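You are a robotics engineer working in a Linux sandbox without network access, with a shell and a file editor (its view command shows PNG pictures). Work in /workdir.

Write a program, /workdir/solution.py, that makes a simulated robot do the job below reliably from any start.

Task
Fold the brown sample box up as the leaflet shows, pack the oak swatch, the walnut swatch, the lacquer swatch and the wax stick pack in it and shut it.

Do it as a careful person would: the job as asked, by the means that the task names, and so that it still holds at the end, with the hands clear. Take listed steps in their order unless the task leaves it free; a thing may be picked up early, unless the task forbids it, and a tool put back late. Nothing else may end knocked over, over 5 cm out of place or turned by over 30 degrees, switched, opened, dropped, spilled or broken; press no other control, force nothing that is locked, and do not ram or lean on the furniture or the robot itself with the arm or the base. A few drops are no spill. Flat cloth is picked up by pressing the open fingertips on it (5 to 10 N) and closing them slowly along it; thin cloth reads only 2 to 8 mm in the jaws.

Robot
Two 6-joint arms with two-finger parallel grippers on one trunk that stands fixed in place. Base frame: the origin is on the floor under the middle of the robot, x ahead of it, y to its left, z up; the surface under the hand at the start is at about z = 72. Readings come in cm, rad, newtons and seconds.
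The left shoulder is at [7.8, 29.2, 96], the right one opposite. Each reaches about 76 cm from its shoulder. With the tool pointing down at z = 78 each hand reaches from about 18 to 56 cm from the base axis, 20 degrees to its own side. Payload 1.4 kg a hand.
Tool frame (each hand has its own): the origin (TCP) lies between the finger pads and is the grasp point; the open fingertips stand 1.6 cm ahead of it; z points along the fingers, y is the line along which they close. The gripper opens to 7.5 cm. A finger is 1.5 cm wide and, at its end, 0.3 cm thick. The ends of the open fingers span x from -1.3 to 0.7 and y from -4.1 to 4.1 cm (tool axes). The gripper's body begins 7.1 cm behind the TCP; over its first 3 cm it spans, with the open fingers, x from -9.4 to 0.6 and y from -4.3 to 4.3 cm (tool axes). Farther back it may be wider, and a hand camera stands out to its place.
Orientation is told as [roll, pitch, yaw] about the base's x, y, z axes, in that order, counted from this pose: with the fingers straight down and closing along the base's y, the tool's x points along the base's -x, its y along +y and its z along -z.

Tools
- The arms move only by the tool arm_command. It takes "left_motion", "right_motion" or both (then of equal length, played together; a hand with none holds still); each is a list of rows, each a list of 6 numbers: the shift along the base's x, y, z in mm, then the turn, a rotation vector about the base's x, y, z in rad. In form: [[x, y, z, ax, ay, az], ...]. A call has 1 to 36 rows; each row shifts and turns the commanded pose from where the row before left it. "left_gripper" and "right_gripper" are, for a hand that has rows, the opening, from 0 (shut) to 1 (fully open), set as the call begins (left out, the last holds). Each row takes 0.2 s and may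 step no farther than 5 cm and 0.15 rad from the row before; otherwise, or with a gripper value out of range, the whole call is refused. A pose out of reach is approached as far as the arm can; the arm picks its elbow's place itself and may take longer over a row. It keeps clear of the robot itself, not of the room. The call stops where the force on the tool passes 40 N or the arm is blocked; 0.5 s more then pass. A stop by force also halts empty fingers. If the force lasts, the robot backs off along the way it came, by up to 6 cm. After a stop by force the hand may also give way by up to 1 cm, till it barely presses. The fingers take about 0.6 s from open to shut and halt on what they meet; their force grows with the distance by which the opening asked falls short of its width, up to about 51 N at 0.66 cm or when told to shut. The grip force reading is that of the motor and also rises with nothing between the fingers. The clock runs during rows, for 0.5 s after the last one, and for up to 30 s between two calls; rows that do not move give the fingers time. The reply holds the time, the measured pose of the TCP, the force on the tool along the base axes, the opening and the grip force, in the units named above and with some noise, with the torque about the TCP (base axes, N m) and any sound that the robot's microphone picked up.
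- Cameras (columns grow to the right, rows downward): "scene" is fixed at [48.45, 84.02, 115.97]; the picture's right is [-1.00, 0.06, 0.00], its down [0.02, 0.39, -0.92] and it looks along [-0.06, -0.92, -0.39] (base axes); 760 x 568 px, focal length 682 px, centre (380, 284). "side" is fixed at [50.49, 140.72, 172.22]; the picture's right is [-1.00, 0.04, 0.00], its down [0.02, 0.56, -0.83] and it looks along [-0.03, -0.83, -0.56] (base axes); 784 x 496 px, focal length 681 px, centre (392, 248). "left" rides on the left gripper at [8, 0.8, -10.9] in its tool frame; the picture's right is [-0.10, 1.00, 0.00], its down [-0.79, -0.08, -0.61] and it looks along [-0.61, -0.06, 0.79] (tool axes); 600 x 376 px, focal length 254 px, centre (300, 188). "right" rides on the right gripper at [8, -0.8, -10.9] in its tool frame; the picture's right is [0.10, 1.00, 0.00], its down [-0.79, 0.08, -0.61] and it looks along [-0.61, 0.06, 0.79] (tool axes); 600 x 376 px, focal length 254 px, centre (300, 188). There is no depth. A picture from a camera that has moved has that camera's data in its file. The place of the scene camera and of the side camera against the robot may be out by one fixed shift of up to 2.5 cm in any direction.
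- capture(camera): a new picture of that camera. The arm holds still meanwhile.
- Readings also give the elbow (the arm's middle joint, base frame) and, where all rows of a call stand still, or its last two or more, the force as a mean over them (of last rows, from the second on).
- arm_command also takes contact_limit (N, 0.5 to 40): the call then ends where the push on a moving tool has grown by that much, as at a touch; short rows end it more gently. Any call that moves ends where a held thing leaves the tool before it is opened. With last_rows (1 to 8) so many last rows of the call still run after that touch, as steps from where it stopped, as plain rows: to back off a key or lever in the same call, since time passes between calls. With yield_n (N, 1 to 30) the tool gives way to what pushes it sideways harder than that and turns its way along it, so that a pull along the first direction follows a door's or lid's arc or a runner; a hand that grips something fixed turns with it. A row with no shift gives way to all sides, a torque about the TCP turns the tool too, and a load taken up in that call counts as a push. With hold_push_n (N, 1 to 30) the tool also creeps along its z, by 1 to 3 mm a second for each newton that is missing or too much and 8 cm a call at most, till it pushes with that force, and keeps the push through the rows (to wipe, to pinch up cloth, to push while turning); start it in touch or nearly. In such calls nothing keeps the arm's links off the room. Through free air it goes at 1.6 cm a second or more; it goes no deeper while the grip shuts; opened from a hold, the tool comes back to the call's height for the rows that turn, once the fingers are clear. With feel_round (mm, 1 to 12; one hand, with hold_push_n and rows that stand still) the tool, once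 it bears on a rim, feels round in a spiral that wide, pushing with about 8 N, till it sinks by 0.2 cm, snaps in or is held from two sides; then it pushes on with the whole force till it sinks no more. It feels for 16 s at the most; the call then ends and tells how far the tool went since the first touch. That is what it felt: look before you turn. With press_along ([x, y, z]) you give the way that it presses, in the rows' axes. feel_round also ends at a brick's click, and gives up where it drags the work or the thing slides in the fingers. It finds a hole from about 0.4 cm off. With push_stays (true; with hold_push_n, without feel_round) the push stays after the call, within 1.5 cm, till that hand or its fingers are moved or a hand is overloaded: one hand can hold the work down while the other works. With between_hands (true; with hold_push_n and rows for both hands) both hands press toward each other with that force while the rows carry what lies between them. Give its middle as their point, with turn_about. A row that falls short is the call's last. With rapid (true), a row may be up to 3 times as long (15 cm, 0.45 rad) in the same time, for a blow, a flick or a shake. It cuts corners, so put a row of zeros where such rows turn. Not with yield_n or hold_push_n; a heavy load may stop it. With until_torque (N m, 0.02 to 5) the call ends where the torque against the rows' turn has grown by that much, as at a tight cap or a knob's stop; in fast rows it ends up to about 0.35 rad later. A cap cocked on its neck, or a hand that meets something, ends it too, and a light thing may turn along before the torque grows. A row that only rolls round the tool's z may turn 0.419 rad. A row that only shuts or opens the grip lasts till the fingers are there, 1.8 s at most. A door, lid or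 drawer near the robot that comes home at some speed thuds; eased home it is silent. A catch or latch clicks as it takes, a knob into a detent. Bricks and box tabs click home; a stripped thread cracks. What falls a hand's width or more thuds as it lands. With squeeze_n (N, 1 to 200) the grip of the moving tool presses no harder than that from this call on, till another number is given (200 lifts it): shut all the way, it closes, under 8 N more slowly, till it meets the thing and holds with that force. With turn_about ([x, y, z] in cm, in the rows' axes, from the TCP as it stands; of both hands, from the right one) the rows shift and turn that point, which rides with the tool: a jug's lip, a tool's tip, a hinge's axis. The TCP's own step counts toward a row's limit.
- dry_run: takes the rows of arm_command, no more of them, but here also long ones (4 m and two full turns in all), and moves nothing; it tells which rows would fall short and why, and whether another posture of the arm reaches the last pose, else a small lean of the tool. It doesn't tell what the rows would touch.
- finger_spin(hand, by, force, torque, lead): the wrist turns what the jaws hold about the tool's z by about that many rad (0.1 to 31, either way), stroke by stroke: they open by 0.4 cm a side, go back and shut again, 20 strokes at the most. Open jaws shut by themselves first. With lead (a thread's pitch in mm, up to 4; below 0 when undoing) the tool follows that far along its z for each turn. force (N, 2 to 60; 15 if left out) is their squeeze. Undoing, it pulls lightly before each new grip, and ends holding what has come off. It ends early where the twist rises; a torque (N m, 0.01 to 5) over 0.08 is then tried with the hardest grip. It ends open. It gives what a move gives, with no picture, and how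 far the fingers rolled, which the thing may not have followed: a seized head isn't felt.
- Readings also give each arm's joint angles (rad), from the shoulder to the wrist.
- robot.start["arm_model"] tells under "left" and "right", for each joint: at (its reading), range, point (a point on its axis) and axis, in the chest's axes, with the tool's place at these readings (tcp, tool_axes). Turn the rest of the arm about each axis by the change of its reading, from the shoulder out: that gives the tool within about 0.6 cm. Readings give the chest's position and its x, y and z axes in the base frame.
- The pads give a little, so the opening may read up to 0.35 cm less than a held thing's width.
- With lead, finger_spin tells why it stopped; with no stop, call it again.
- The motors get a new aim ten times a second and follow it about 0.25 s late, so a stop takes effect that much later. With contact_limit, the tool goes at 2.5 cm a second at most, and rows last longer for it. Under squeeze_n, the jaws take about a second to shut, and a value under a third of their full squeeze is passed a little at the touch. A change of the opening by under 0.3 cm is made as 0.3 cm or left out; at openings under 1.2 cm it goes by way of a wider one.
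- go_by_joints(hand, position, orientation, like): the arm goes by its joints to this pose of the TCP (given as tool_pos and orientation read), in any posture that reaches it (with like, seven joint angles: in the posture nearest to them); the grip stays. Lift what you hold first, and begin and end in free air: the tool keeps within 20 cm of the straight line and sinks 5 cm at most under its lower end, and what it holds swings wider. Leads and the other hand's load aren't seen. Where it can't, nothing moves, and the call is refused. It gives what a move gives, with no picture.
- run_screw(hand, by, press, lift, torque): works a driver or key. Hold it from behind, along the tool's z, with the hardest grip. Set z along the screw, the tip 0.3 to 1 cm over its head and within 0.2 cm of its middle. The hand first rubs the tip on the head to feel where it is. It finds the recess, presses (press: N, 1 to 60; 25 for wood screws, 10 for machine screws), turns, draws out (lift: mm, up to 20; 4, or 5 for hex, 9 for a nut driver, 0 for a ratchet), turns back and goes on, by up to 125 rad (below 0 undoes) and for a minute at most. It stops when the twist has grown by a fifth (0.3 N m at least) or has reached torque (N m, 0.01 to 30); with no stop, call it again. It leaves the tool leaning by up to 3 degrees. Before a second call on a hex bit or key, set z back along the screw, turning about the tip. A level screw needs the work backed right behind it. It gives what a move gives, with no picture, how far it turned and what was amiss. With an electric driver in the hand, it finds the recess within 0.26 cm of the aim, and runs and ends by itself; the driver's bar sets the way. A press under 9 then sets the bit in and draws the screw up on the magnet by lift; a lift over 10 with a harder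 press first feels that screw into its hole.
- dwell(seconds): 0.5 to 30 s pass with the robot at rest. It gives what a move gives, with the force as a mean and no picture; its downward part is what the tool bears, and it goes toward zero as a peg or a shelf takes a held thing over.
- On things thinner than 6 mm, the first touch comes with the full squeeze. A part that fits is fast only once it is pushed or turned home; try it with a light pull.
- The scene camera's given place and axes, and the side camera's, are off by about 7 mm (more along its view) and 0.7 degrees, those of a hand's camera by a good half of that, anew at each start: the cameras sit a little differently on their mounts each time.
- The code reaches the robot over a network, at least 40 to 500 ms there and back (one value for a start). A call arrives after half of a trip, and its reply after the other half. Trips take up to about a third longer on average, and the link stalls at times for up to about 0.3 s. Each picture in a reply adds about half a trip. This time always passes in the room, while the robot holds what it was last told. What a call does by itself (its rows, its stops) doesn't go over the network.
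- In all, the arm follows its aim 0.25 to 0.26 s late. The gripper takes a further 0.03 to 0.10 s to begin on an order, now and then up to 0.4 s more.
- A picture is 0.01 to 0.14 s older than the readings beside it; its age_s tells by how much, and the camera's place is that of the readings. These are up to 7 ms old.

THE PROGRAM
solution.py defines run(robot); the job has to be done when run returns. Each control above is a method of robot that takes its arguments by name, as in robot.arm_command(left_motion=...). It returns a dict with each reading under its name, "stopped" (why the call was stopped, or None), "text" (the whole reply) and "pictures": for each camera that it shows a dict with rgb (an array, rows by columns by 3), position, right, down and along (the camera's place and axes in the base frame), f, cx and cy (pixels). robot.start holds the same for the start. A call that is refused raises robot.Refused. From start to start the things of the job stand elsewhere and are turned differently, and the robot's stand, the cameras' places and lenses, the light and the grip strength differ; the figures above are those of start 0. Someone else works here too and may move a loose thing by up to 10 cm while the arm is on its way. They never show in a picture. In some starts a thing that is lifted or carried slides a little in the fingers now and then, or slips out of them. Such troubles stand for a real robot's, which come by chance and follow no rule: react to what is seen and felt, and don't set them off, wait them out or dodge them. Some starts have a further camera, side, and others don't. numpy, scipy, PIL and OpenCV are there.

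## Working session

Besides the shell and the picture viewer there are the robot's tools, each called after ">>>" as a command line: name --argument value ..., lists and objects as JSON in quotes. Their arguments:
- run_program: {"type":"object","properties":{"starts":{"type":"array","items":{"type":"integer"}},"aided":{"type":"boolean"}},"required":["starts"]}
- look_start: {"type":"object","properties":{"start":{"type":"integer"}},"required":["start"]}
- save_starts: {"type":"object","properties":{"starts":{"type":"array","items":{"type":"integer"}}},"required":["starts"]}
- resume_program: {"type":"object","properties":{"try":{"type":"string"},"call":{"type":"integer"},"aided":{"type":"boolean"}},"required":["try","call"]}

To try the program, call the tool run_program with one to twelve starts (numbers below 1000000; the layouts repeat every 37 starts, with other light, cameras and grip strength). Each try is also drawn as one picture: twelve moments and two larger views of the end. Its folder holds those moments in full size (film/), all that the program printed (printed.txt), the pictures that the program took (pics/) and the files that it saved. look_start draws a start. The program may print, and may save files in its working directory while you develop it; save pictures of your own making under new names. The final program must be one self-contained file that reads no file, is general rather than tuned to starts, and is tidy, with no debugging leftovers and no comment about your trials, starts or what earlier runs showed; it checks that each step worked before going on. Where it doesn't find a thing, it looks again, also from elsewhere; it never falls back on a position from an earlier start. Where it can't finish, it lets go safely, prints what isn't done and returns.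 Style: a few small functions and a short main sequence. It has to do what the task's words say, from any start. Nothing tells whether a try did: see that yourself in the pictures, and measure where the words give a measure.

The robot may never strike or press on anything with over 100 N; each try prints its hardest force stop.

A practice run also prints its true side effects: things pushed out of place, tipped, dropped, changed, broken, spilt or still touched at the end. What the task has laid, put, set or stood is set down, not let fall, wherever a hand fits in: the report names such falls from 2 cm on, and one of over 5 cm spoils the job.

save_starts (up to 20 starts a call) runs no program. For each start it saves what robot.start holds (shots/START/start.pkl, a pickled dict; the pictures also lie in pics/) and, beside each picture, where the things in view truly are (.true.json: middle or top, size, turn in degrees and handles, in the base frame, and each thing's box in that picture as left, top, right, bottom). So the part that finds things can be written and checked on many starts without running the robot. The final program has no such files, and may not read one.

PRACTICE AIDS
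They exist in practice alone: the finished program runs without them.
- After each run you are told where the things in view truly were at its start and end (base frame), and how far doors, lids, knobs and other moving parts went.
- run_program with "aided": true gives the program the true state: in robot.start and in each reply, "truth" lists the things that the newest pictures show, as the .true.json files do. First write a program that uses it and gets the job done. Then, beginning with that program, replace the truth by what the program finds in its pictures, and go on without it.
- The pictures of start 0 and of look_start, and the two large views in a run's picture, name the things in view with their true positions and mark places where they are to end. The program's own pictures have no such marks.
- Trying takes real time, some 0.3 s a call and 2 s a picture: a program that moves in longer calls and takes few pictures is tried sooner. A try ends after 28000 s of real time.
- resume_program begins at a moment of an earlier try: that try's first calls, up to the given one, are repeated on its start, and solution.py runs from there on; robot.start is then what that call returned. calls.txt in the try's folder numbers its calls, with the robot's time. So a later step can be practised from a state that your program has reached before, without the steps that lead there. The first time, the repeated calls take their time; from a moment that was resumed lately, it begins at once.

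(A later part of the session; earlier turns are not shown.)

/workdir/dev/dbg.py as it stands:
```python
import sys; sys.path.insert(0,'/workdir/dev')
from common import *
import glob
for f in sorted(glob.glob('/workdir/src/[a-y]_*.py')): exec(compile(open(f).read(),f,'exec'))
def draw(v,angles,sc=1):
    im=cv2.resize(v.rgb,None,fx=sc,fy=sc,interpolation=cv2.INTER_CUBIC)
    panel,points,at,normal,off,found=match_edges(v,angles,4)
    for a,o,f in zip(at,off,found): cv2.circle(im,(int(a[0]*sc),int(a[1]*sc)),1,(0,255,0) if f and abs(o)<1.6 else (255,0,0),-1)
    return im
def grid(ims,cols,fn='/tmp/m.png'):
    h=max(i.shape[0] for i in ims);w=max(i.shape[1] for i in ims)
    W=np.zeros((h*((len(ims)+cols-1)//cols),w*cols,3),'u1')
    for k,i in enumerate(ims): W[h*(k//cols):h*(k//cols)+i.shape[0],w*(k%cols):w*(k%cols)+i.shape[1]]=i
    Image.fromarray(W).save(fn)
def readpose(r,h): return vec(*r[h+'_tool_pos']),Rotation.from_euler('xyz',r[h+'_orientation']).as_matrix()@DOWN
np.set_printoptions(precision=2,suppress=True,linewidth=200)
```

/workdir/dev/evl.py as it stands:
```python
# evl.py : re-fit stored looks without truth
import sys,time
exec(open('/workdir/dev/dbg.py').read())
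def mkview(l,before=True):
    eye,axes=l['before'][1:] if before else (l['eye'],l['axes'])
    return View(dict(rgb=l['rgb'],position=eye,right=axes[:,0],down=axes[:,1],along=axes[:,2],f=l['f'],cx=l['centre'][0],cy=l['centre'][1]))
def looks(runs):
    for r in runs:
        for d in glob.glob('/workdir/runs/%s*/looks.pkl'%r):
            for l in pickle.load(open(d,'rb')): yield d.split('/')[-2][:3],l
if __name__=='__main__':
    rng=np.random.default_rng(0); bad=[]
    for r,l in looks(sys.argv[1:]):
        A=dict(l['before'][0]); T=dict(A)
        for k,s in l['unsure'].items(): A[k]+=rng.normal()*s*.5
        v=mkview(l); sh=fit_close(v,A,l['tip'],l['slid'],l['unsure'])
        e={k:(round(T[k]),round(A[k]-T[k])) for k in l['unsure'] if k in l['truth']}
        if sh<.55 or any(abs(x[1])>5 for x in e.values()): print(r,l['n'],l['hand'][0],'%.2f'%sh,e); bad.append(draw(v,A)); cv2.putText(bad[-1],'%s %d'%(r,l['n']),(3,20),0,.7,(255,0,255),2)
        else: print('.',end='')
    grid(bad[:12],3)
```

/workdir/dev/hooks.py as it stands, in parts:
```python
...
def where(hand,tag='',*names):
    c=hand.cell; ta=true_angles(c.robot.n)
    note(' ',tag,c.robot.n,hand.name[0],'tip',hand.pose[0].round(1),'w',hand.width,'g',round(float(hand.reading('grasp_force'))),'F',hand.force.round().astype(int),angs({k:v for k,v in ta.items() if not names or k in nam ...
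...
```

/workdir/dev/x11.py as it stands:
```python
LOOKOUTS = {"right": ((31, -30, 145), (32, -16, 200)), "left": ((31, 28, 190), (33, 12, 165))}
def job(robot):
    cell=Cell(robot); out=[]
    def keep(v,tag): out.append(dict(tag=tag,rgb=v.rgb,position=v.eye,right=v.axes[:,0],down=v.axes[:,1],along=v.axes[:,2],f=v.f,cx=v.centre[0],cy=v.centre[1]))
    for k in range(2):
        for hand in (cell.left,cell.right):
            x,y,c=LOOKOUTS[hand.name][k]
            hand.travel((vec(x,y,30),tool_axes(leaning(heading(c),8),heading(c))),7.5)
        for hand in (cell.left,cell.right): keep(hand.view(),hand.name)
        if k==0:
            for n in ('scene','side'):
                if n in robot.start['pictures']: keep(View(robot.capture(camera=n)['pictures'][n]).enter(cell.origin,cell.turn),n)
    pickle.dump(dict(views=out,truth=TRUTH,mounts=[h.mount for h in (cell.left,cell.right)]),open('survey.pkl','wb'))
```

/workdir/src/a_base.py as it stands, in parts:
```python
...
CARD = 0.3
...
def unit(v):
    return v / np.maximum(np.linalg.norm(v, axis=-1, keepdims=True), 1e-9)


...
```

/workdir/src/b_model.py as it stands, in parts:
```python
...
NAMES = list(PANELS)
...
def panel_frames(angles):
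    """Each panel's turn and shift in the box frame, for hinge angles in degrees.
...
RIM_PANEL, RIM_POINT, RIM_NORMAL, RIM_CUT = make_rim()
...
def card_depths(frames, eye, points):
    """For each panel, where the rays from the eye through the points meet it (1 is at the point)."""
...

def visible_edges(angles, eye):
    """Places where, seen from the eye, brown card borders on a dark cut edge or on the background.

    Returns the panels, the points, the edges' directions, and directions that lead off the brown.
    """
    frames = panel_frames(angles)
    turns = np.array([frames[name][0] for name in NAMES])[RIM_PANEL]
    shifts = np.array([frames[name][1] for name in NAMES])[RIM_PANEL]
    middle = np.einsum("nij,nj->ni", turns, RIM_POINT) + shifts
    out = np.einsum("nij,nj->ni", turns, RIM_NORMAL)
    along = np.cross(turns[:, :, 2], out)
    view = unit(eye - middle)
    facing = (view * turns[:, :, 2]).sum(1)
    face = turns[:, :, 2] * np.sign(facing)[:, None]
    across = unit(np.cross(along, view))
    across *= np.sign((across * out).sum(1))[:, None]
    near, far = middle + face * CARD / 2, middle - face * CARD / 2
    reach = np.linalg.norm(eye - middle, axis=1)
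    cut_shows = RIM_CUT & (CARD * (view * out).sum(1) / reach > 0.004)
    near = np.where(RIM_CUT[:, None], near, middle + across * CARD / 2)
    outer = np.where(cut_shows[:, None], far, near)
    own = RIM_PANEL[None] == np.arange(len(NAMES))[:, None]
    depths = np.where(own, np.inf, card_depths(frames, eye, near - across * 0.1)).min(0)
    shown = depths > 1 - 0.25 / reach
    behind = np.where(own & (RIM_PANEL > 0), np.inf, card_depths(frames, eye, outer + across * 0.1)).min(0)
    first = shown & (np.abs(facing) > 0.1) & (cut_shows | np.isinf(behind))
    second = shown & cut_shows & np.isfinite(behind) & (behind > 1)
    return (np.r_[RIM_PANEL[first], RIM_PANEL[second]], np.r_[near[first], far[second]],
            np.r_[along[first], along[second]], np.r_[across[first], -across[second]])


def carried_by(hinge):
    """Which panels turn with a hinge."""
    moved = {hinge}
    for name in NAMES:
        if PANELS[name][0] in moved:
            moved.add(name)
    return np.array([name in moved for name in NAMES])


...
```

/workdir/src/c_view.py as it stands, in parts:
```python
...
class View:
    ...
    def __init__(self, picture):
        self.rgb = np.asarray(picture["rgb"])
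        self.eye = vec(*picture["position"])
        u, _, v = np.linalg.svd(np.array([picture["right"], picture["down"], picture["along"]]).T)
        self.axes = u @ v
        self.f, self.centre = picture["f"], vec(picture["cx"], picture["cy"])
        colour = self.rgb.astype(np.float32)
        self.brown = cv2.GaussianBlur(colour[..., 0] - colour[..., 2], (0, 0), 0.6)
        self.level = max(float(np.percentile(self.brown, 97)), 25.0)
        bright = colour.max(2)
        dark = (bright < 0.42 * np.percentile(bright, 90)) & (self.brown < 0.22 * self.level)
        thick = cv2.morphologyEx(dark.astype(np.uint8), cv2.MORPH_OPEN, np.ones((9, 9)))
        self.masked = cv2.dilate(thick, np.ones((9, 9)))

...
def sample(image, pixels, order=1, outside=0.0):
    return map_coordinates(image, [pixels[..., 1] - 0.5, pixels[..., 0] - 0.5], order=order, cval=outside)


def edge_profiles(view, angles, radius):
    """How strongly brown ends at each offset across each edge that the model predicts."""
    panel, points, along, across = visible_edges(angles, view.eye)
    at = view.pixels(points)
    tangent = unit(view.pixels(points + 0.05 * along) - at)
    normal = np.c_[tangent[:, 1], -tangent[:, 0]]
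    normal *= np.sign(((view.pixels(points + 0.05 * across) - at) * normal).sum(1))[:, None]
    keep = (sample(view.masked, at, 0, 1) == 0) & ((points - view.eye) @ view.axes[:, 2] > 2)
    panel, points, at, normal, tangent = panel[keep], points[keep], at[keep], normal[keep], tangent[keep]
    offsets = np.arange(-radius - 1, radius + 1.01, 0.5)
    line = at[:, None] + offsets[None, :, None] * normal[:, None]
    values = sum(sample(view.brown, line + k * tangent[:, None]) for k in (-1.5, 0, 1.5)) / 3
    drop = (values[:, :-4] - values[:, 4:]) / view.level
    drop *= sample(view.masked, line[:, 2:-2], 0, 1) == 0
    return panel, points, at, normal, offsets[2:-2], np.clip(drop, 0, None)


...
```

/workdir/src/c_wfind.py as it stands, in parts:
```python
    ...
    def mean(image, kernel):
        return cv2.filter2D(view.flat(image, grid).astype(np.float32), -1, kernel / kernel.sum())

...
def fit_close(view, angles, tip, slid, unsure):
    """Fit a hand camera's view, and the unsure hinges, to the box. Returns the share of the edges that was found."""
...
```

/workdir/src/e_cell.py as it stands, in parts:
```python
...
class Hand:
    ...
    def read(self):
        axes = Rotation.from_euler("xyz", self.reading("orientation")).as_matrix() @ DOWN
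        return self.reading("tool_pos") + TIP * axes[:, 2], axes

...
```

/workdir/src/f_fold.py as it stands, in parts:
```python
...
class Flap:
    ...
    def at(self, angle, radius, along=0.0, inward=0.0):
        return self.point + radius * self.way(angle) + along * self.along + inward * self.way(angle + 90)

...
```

View /tmp/m.png

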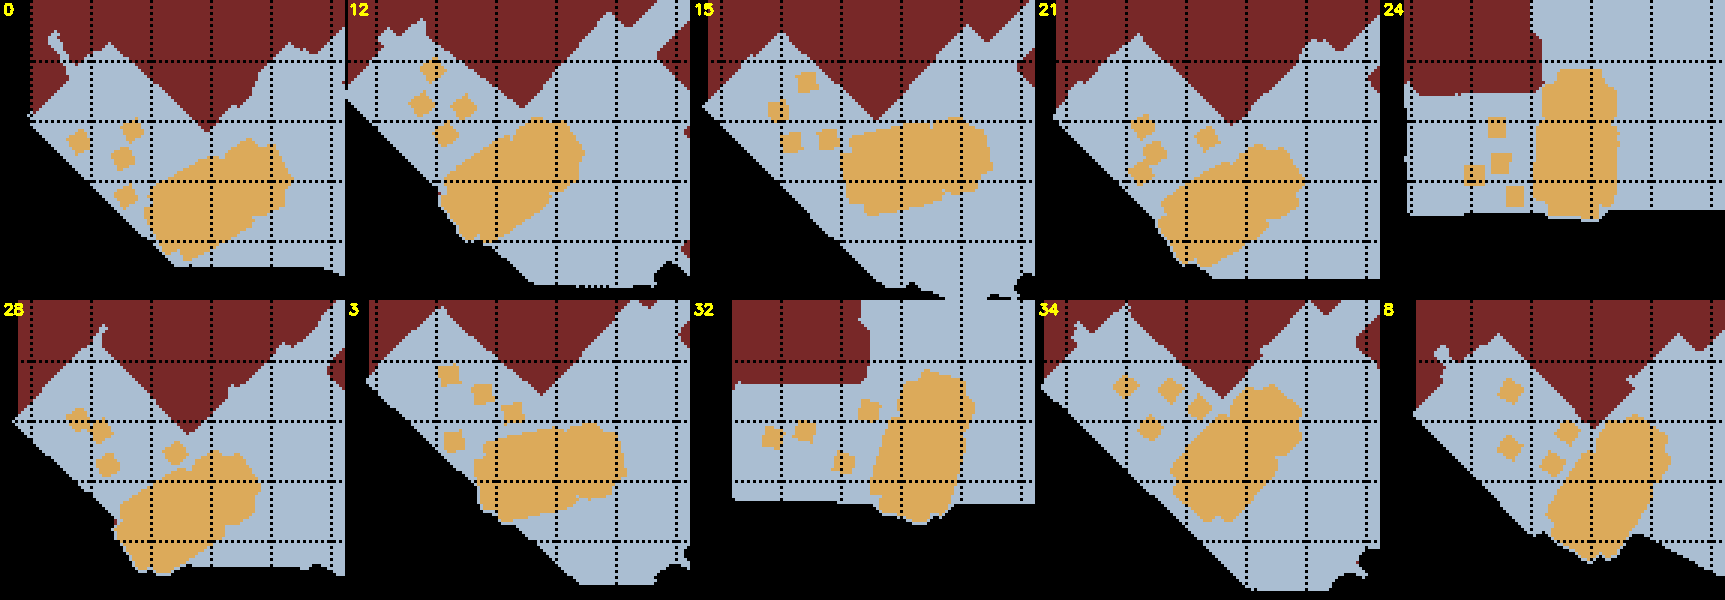

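```bash
cd /workdir
cat > dev/evl2.py <<'E'
# hinge-angle error statistics over stored looks
import sys,time
sys.argv,ARGS=sys.argv[:1],sys.argv[1:]
__name__='x'
exec(open('/workdir/dev/evl.py').read())
rng=np.random.default_rng(0); bad=[]; errs={}; t=time.time()
for r,l in looks(ARGS or '038 039 041 042 043 045 051 052 053'.split()):
    if not any(k in l['truth'] for k in l['unsure']): continue
    A=dict(l['before'][0]); T=dict(A)
    for k,s in l['unsure'].items(): A[k]+=rng.choice([-1,1])*s*.6
    v=mkview(l); sh=fit_close(v,A,l['tip'],l['slid'],l['unsure'])
    e={k:(round(T[k]),round(A[k]-T[k])) for k in l['unsure'] if k in l['truth']}
    for k,x in e.items(): errs.setdefault((k[:4],l['unsure'][k]>5),[]).append(x[1])
    if any(abs(x[1])>6 for x in e.values()): bad.append(draw(v,A)); cv2.putText(bad[-1],'%s %d %s'%(r,l['n'],e),(3,20),0,.6,(255,0,255),2)
for k,e in sorted(errs.items()): print(k,len(e),'rms %.1f'%np.sqrt(np.mean(np.square(e))),[x for x in e if abs(x)>4])
print(len(bad),time.time()-t); grid(bad[:9],3)
E
python3 dev/evl2.py
```

```text
('back', False) 1 rms 2.0 []
('back', True) 2 rms 3.6 [-5]
('bear', False) 2 rms 3.2 []
('bear', True) 2 rms 0.7 []
('fear', False) 4 rms 2.0 []
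('fear', True) 4 rms 9.2 [12, 14]
('fron', False) 1 rms 3.0 []
('fron', True) 1 rms 2.0 []
('inne', False) 22 rms 1.2 []
('inne', True) 21 rms 3.0 [-5, -6, -6]
('lid', True) 3 rms 5.0 [-6, 6]
('side', False) 31 rms 1.9 []
('side', True) 15 rms 2.5 [6]
('tuck', False) 7 rms 1.6 []
('tuck', True) 7 rms 5.7 [9, -11]
('wing', False) 11 rms 3.1 [-7]
('wing', True) 10 rms 4.9 [-5, -11, -6]
6 22.54665780067444
```

View /tmp/m.png

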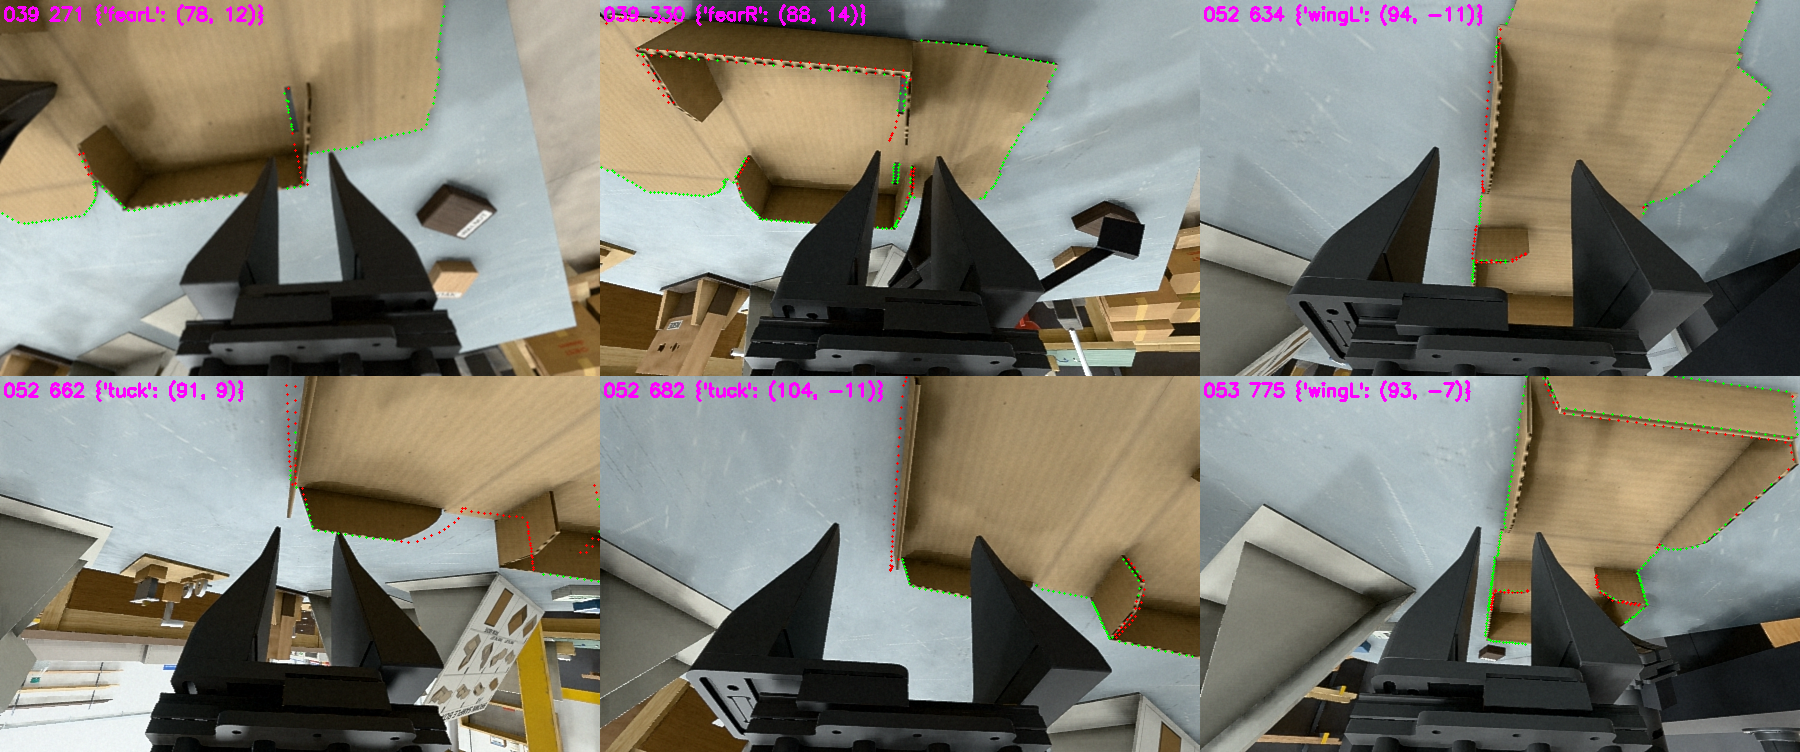

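```bash
cd /workdir; cp -r src /tmp/src_bak1; python3 - <<'E'
s=open('src/b_model.py').read()
old=s[s.index('def visible_edges'):s.index('def carried_by')]
new='''def visible_edges(angles, eye):
    """Places where, seen from the eye, the card borders on the background or shows its flutes before other card.

    Returns the panels, the points, the edges' directions, directions that lead off the card, and which are flutes.
    """
    frames = panel_frames(angles)
    turns = np.array([frames[name][0] for name in NAMES])[RIM_PANEL]
    shifts = np.array([frames[name][1] for name in NAMES])[RIM_PANEL]
    middle = np.einsum("nij,nj->ni", turns, RIM_POINT) + shifts
    out, up = np.einsum("nij,nj->ni", turns, RIM_NORMAL), turns[:, :, 2]
    along, view, reach = np.cross(up, out), unit(eye - middle), np.linalg.norm(eye - middle, axis=1)
    across = unit(np.cross(along, view))
    across *= np.sign((across * out).sum(1))[:, None]
    cut_shows = RIM_CUT & (CARD * (view * out).sum(1) / reach > 0.004)
    fluted = cut_shows & (np.abs(RIM_NORMAL[:, 0]) > 0.5)
    thick = np.where(RIM_CUT[:, None], up * np.sign((up * across).sum(1))[:, None], across) * CARD / 2
    own = RIM_PANEL[None] == np.arange(len(NAMES))[:, None]
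    shown = np.where(own, np.inf, card_depths(frames, eye, middle - across * 0.1)).min(0) > 1 - 0.25 / reach
    behind = np.where(own & (RIM_PANEL > 0), np.inf, card_depths(frames, eye, middle + thick + across * 0.1)).min(0)
    rim = shown & np.isinf(behind) & (cut_shows | (np.abs((view * up).sum(1)) > 0.1))
    flutes = shown & fluted & (behind > 1) & (np.isfinite(behind) | (CARD * (view * out).sum(1) / reach > FL2))
    return (np.r_[RIM_PANEL[rim], RIM_PANEL[flutes]], np.r_[(middle + thick * np.where(fluted, FL1, np.where(cut_shows, FL3, 1))[:, None])[rim], middle[flutes]],
            np.r_[along[rim], along[flutes]], np.r_[across[rim], across[flutes]], np.arange(rim.sum() + flutes.sum()) >= rim.sum())


import os  # dev
FL1, FL2, FL3, FL4 = map(float, os.environ.get("FL", "1 0.009 1 3").split())  # dev
'''
s=s.replace(old,new); open('src/b_model.py','w').write(s)
s=open('src/c_view.py').read()
s=s.replace('''        self.brown = cv2.GaussianBlur(colour[..., 0] - colour[..., 2], (0, 0), 0.6)
''','''        self.brown = cv2.morphologyEx(cv2.GaussianBlur(colour[..., 0] - colour[..., 2], (0, 0), 0.6), cv2.MORPH_CLOSE, np.ones((int(FL4), int(FL4))))
        red = cv2.GaussianBlur(np.log(colour[..., 0] + 15), (0, 0), 0.6)
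        self.flutes = cv2.GaussianBlur(cv2.morphologyEx(red, cv2.MORPH_BLACKHAT, np.ones((7, 7))), (0, 0), 1.0)
''')
s=s.replace("panel, points, along, across = visible_edges(angles, view.eye)","panel, points, along, across, fluted = visible_edges(angles, view.eye)")
s=s.replace('''    panel, points, at, normal, tangent = panel[keep], points[keep], at[keep], normal[keep], tangent[keep]
''','''    panel, points, at, normal, tangent, fluted = (each[keep] for each in (panel, points, at, normal, tangent, fluted))
''')
s=s.replace('''    drop *= sample(view.masked''','''    drop[fluted] = 0.8 * np.max([sample(view.flutes, line[fluted, 2:-2] + k * tangent[fluted, None]) for k in (-4, -2, 0, 2, 4)], 0) - 0.08
    drop *= sample(view.masked''')
open('src/c_view.py','w').write(s)
s=open('dev/evl2.py').read()
s=s.replace("errs={};","errs={}; shs=[];").replace("    e={k:","    shs.append(sh); e={k:").replace("for k,e in sorted(errs.items()): print(k,len(e),'rms %.1f'%np.sqrt(np.mean(np.square(e))),[x for x in e if abs(x)>4])","print(*['%s%s %.1f'%(k[0],'!'*k[1],np.sqrt(np.mean(np.square(e)))) for k,e in sorted(errs.items())],'| all %.2f'%np.sqrt(np.mean(np.square(sum(errs.values(),[])))),'share',np.percentile(shs,[3,15,50]))")
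open('dev/evl2.py','w').write(s)
E
(for f in "1 0.009 1 3" "0.3 0.009 1 3" "0.3 0.009 0 3"; do echo $f; FL=$f python3 dev/evl2.py; done) > /tmp/a.txt & (for f in "0 0.009 1 1" "-0.5 0.009 1 1"  "1 0.009 1 5"; do echo $f; FL=$f python3 dev/evl2.py; done) > /tmp/b.txt; wait; cat /tmp/a.txt /tmp/b.txt
```

```text
1 0.009 1 3
back 2.0 back! 5.8 bear 0.7 bear! 0.7 fear 1.2 fear! 0.9 fron 3.0 fron! 0.0 inne 1.1 inne! 1.8 lid! 3.4 side 2.0 side! 4.1 tuck 1.8 tuck! 2.4 wing 2.1 wing! 15.8 | all 4.72 share [0.51 0.77 0.84]
3 23.41248631477356
0.3 0.009 1 3
back 2.0 back! 5.1 bear 0.7 bear! 0.7 fear 1.0 fear! 1.0 fron 3.0 fron! 0.0 inne 1.1 inne! 1.8 lid! 8.1 side 1.8 side! 3.9 tuck 1.8 tuck! 2.4 wing 2.0 wing! 16.5 | all 4.96 share [0.51 0.77 0.84]
4 23.213438510894775
0.3 0.009 0 3
back 2.0 back! 5.8 bear 1.0 bear! 0.7 fear 1.5 fear! 1.0 fron 2.0 fron! 1.0 inne 1.1 inne! 2.1 lid! 8.1 side 1.8 side! 3.9 tuck 1.2 tuck! 2.1 wing 1.8 wing! 16.6 | all 4.98 share [0.5  0.77 0.85]
4 22.880062341690063
0 0.009 1 1
back 2.0 back! 5.1 bear 0.7 bear! 0.7 fear 1.1 fear! 1.0 fron 3.0 fron! 0.0 inne 1.1 inne! 1.9 lid! 8.4 side 1.6 side! 3.3 tuck 2.0 tuck! 1.9 wing 2.1 wing! 17.2 | all 5.06 share [0.47 0.77 0.86]
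3 22.673999786376953
-0.5 0.009 1 1
back 2.0 back! 6.0 bear 0.7 bear! 0.7 fear 0.7 fear! 1.0 fron 3.0 fron! 1.0 inne 1.0 inne! 1.9 lid! 8.7 side 1.6 side! 3.3 tuck 2.0 tuck! 1.8 wing 1.9 wing! 17.3 | all 5.09 share [0.51 0.76 0.87]
3 23.637881755828857
1 0.009 1 5
back 2.0 back! 5.8 bear 1.4 bear! 0.7 fear 0.7 fear! 0.9 fron 3.0 fron! 0.0 inne 1.1 inne! 1.9 lid! 3.4 side 2.0 side! 3.6 tuck 2.1 tuck! 2.9 wing 2.2 wing! 17.7 | all 5.16 share [0.5  0.69 0.81]
3 23.06050133705139
```

```bash
cd /workdir; FL="0.3 0.009 0.5 1" python3 dev/evl2.py
```

```text
back 2.0 back! 5.8 bear 1.0 bear! 0.7 fear 1.5 fear! 1.0 fron 3.0 fron! 1.0 inne 1.0 inne! 1.9 lid! 8.1 side 1.8 side! 3.4 tuck 1.3 tuck! 1.9 wing 1.8 wing! 17.2 | all 5.06 share [0.48 0.79 0.88]
3 23.37391185760498
```

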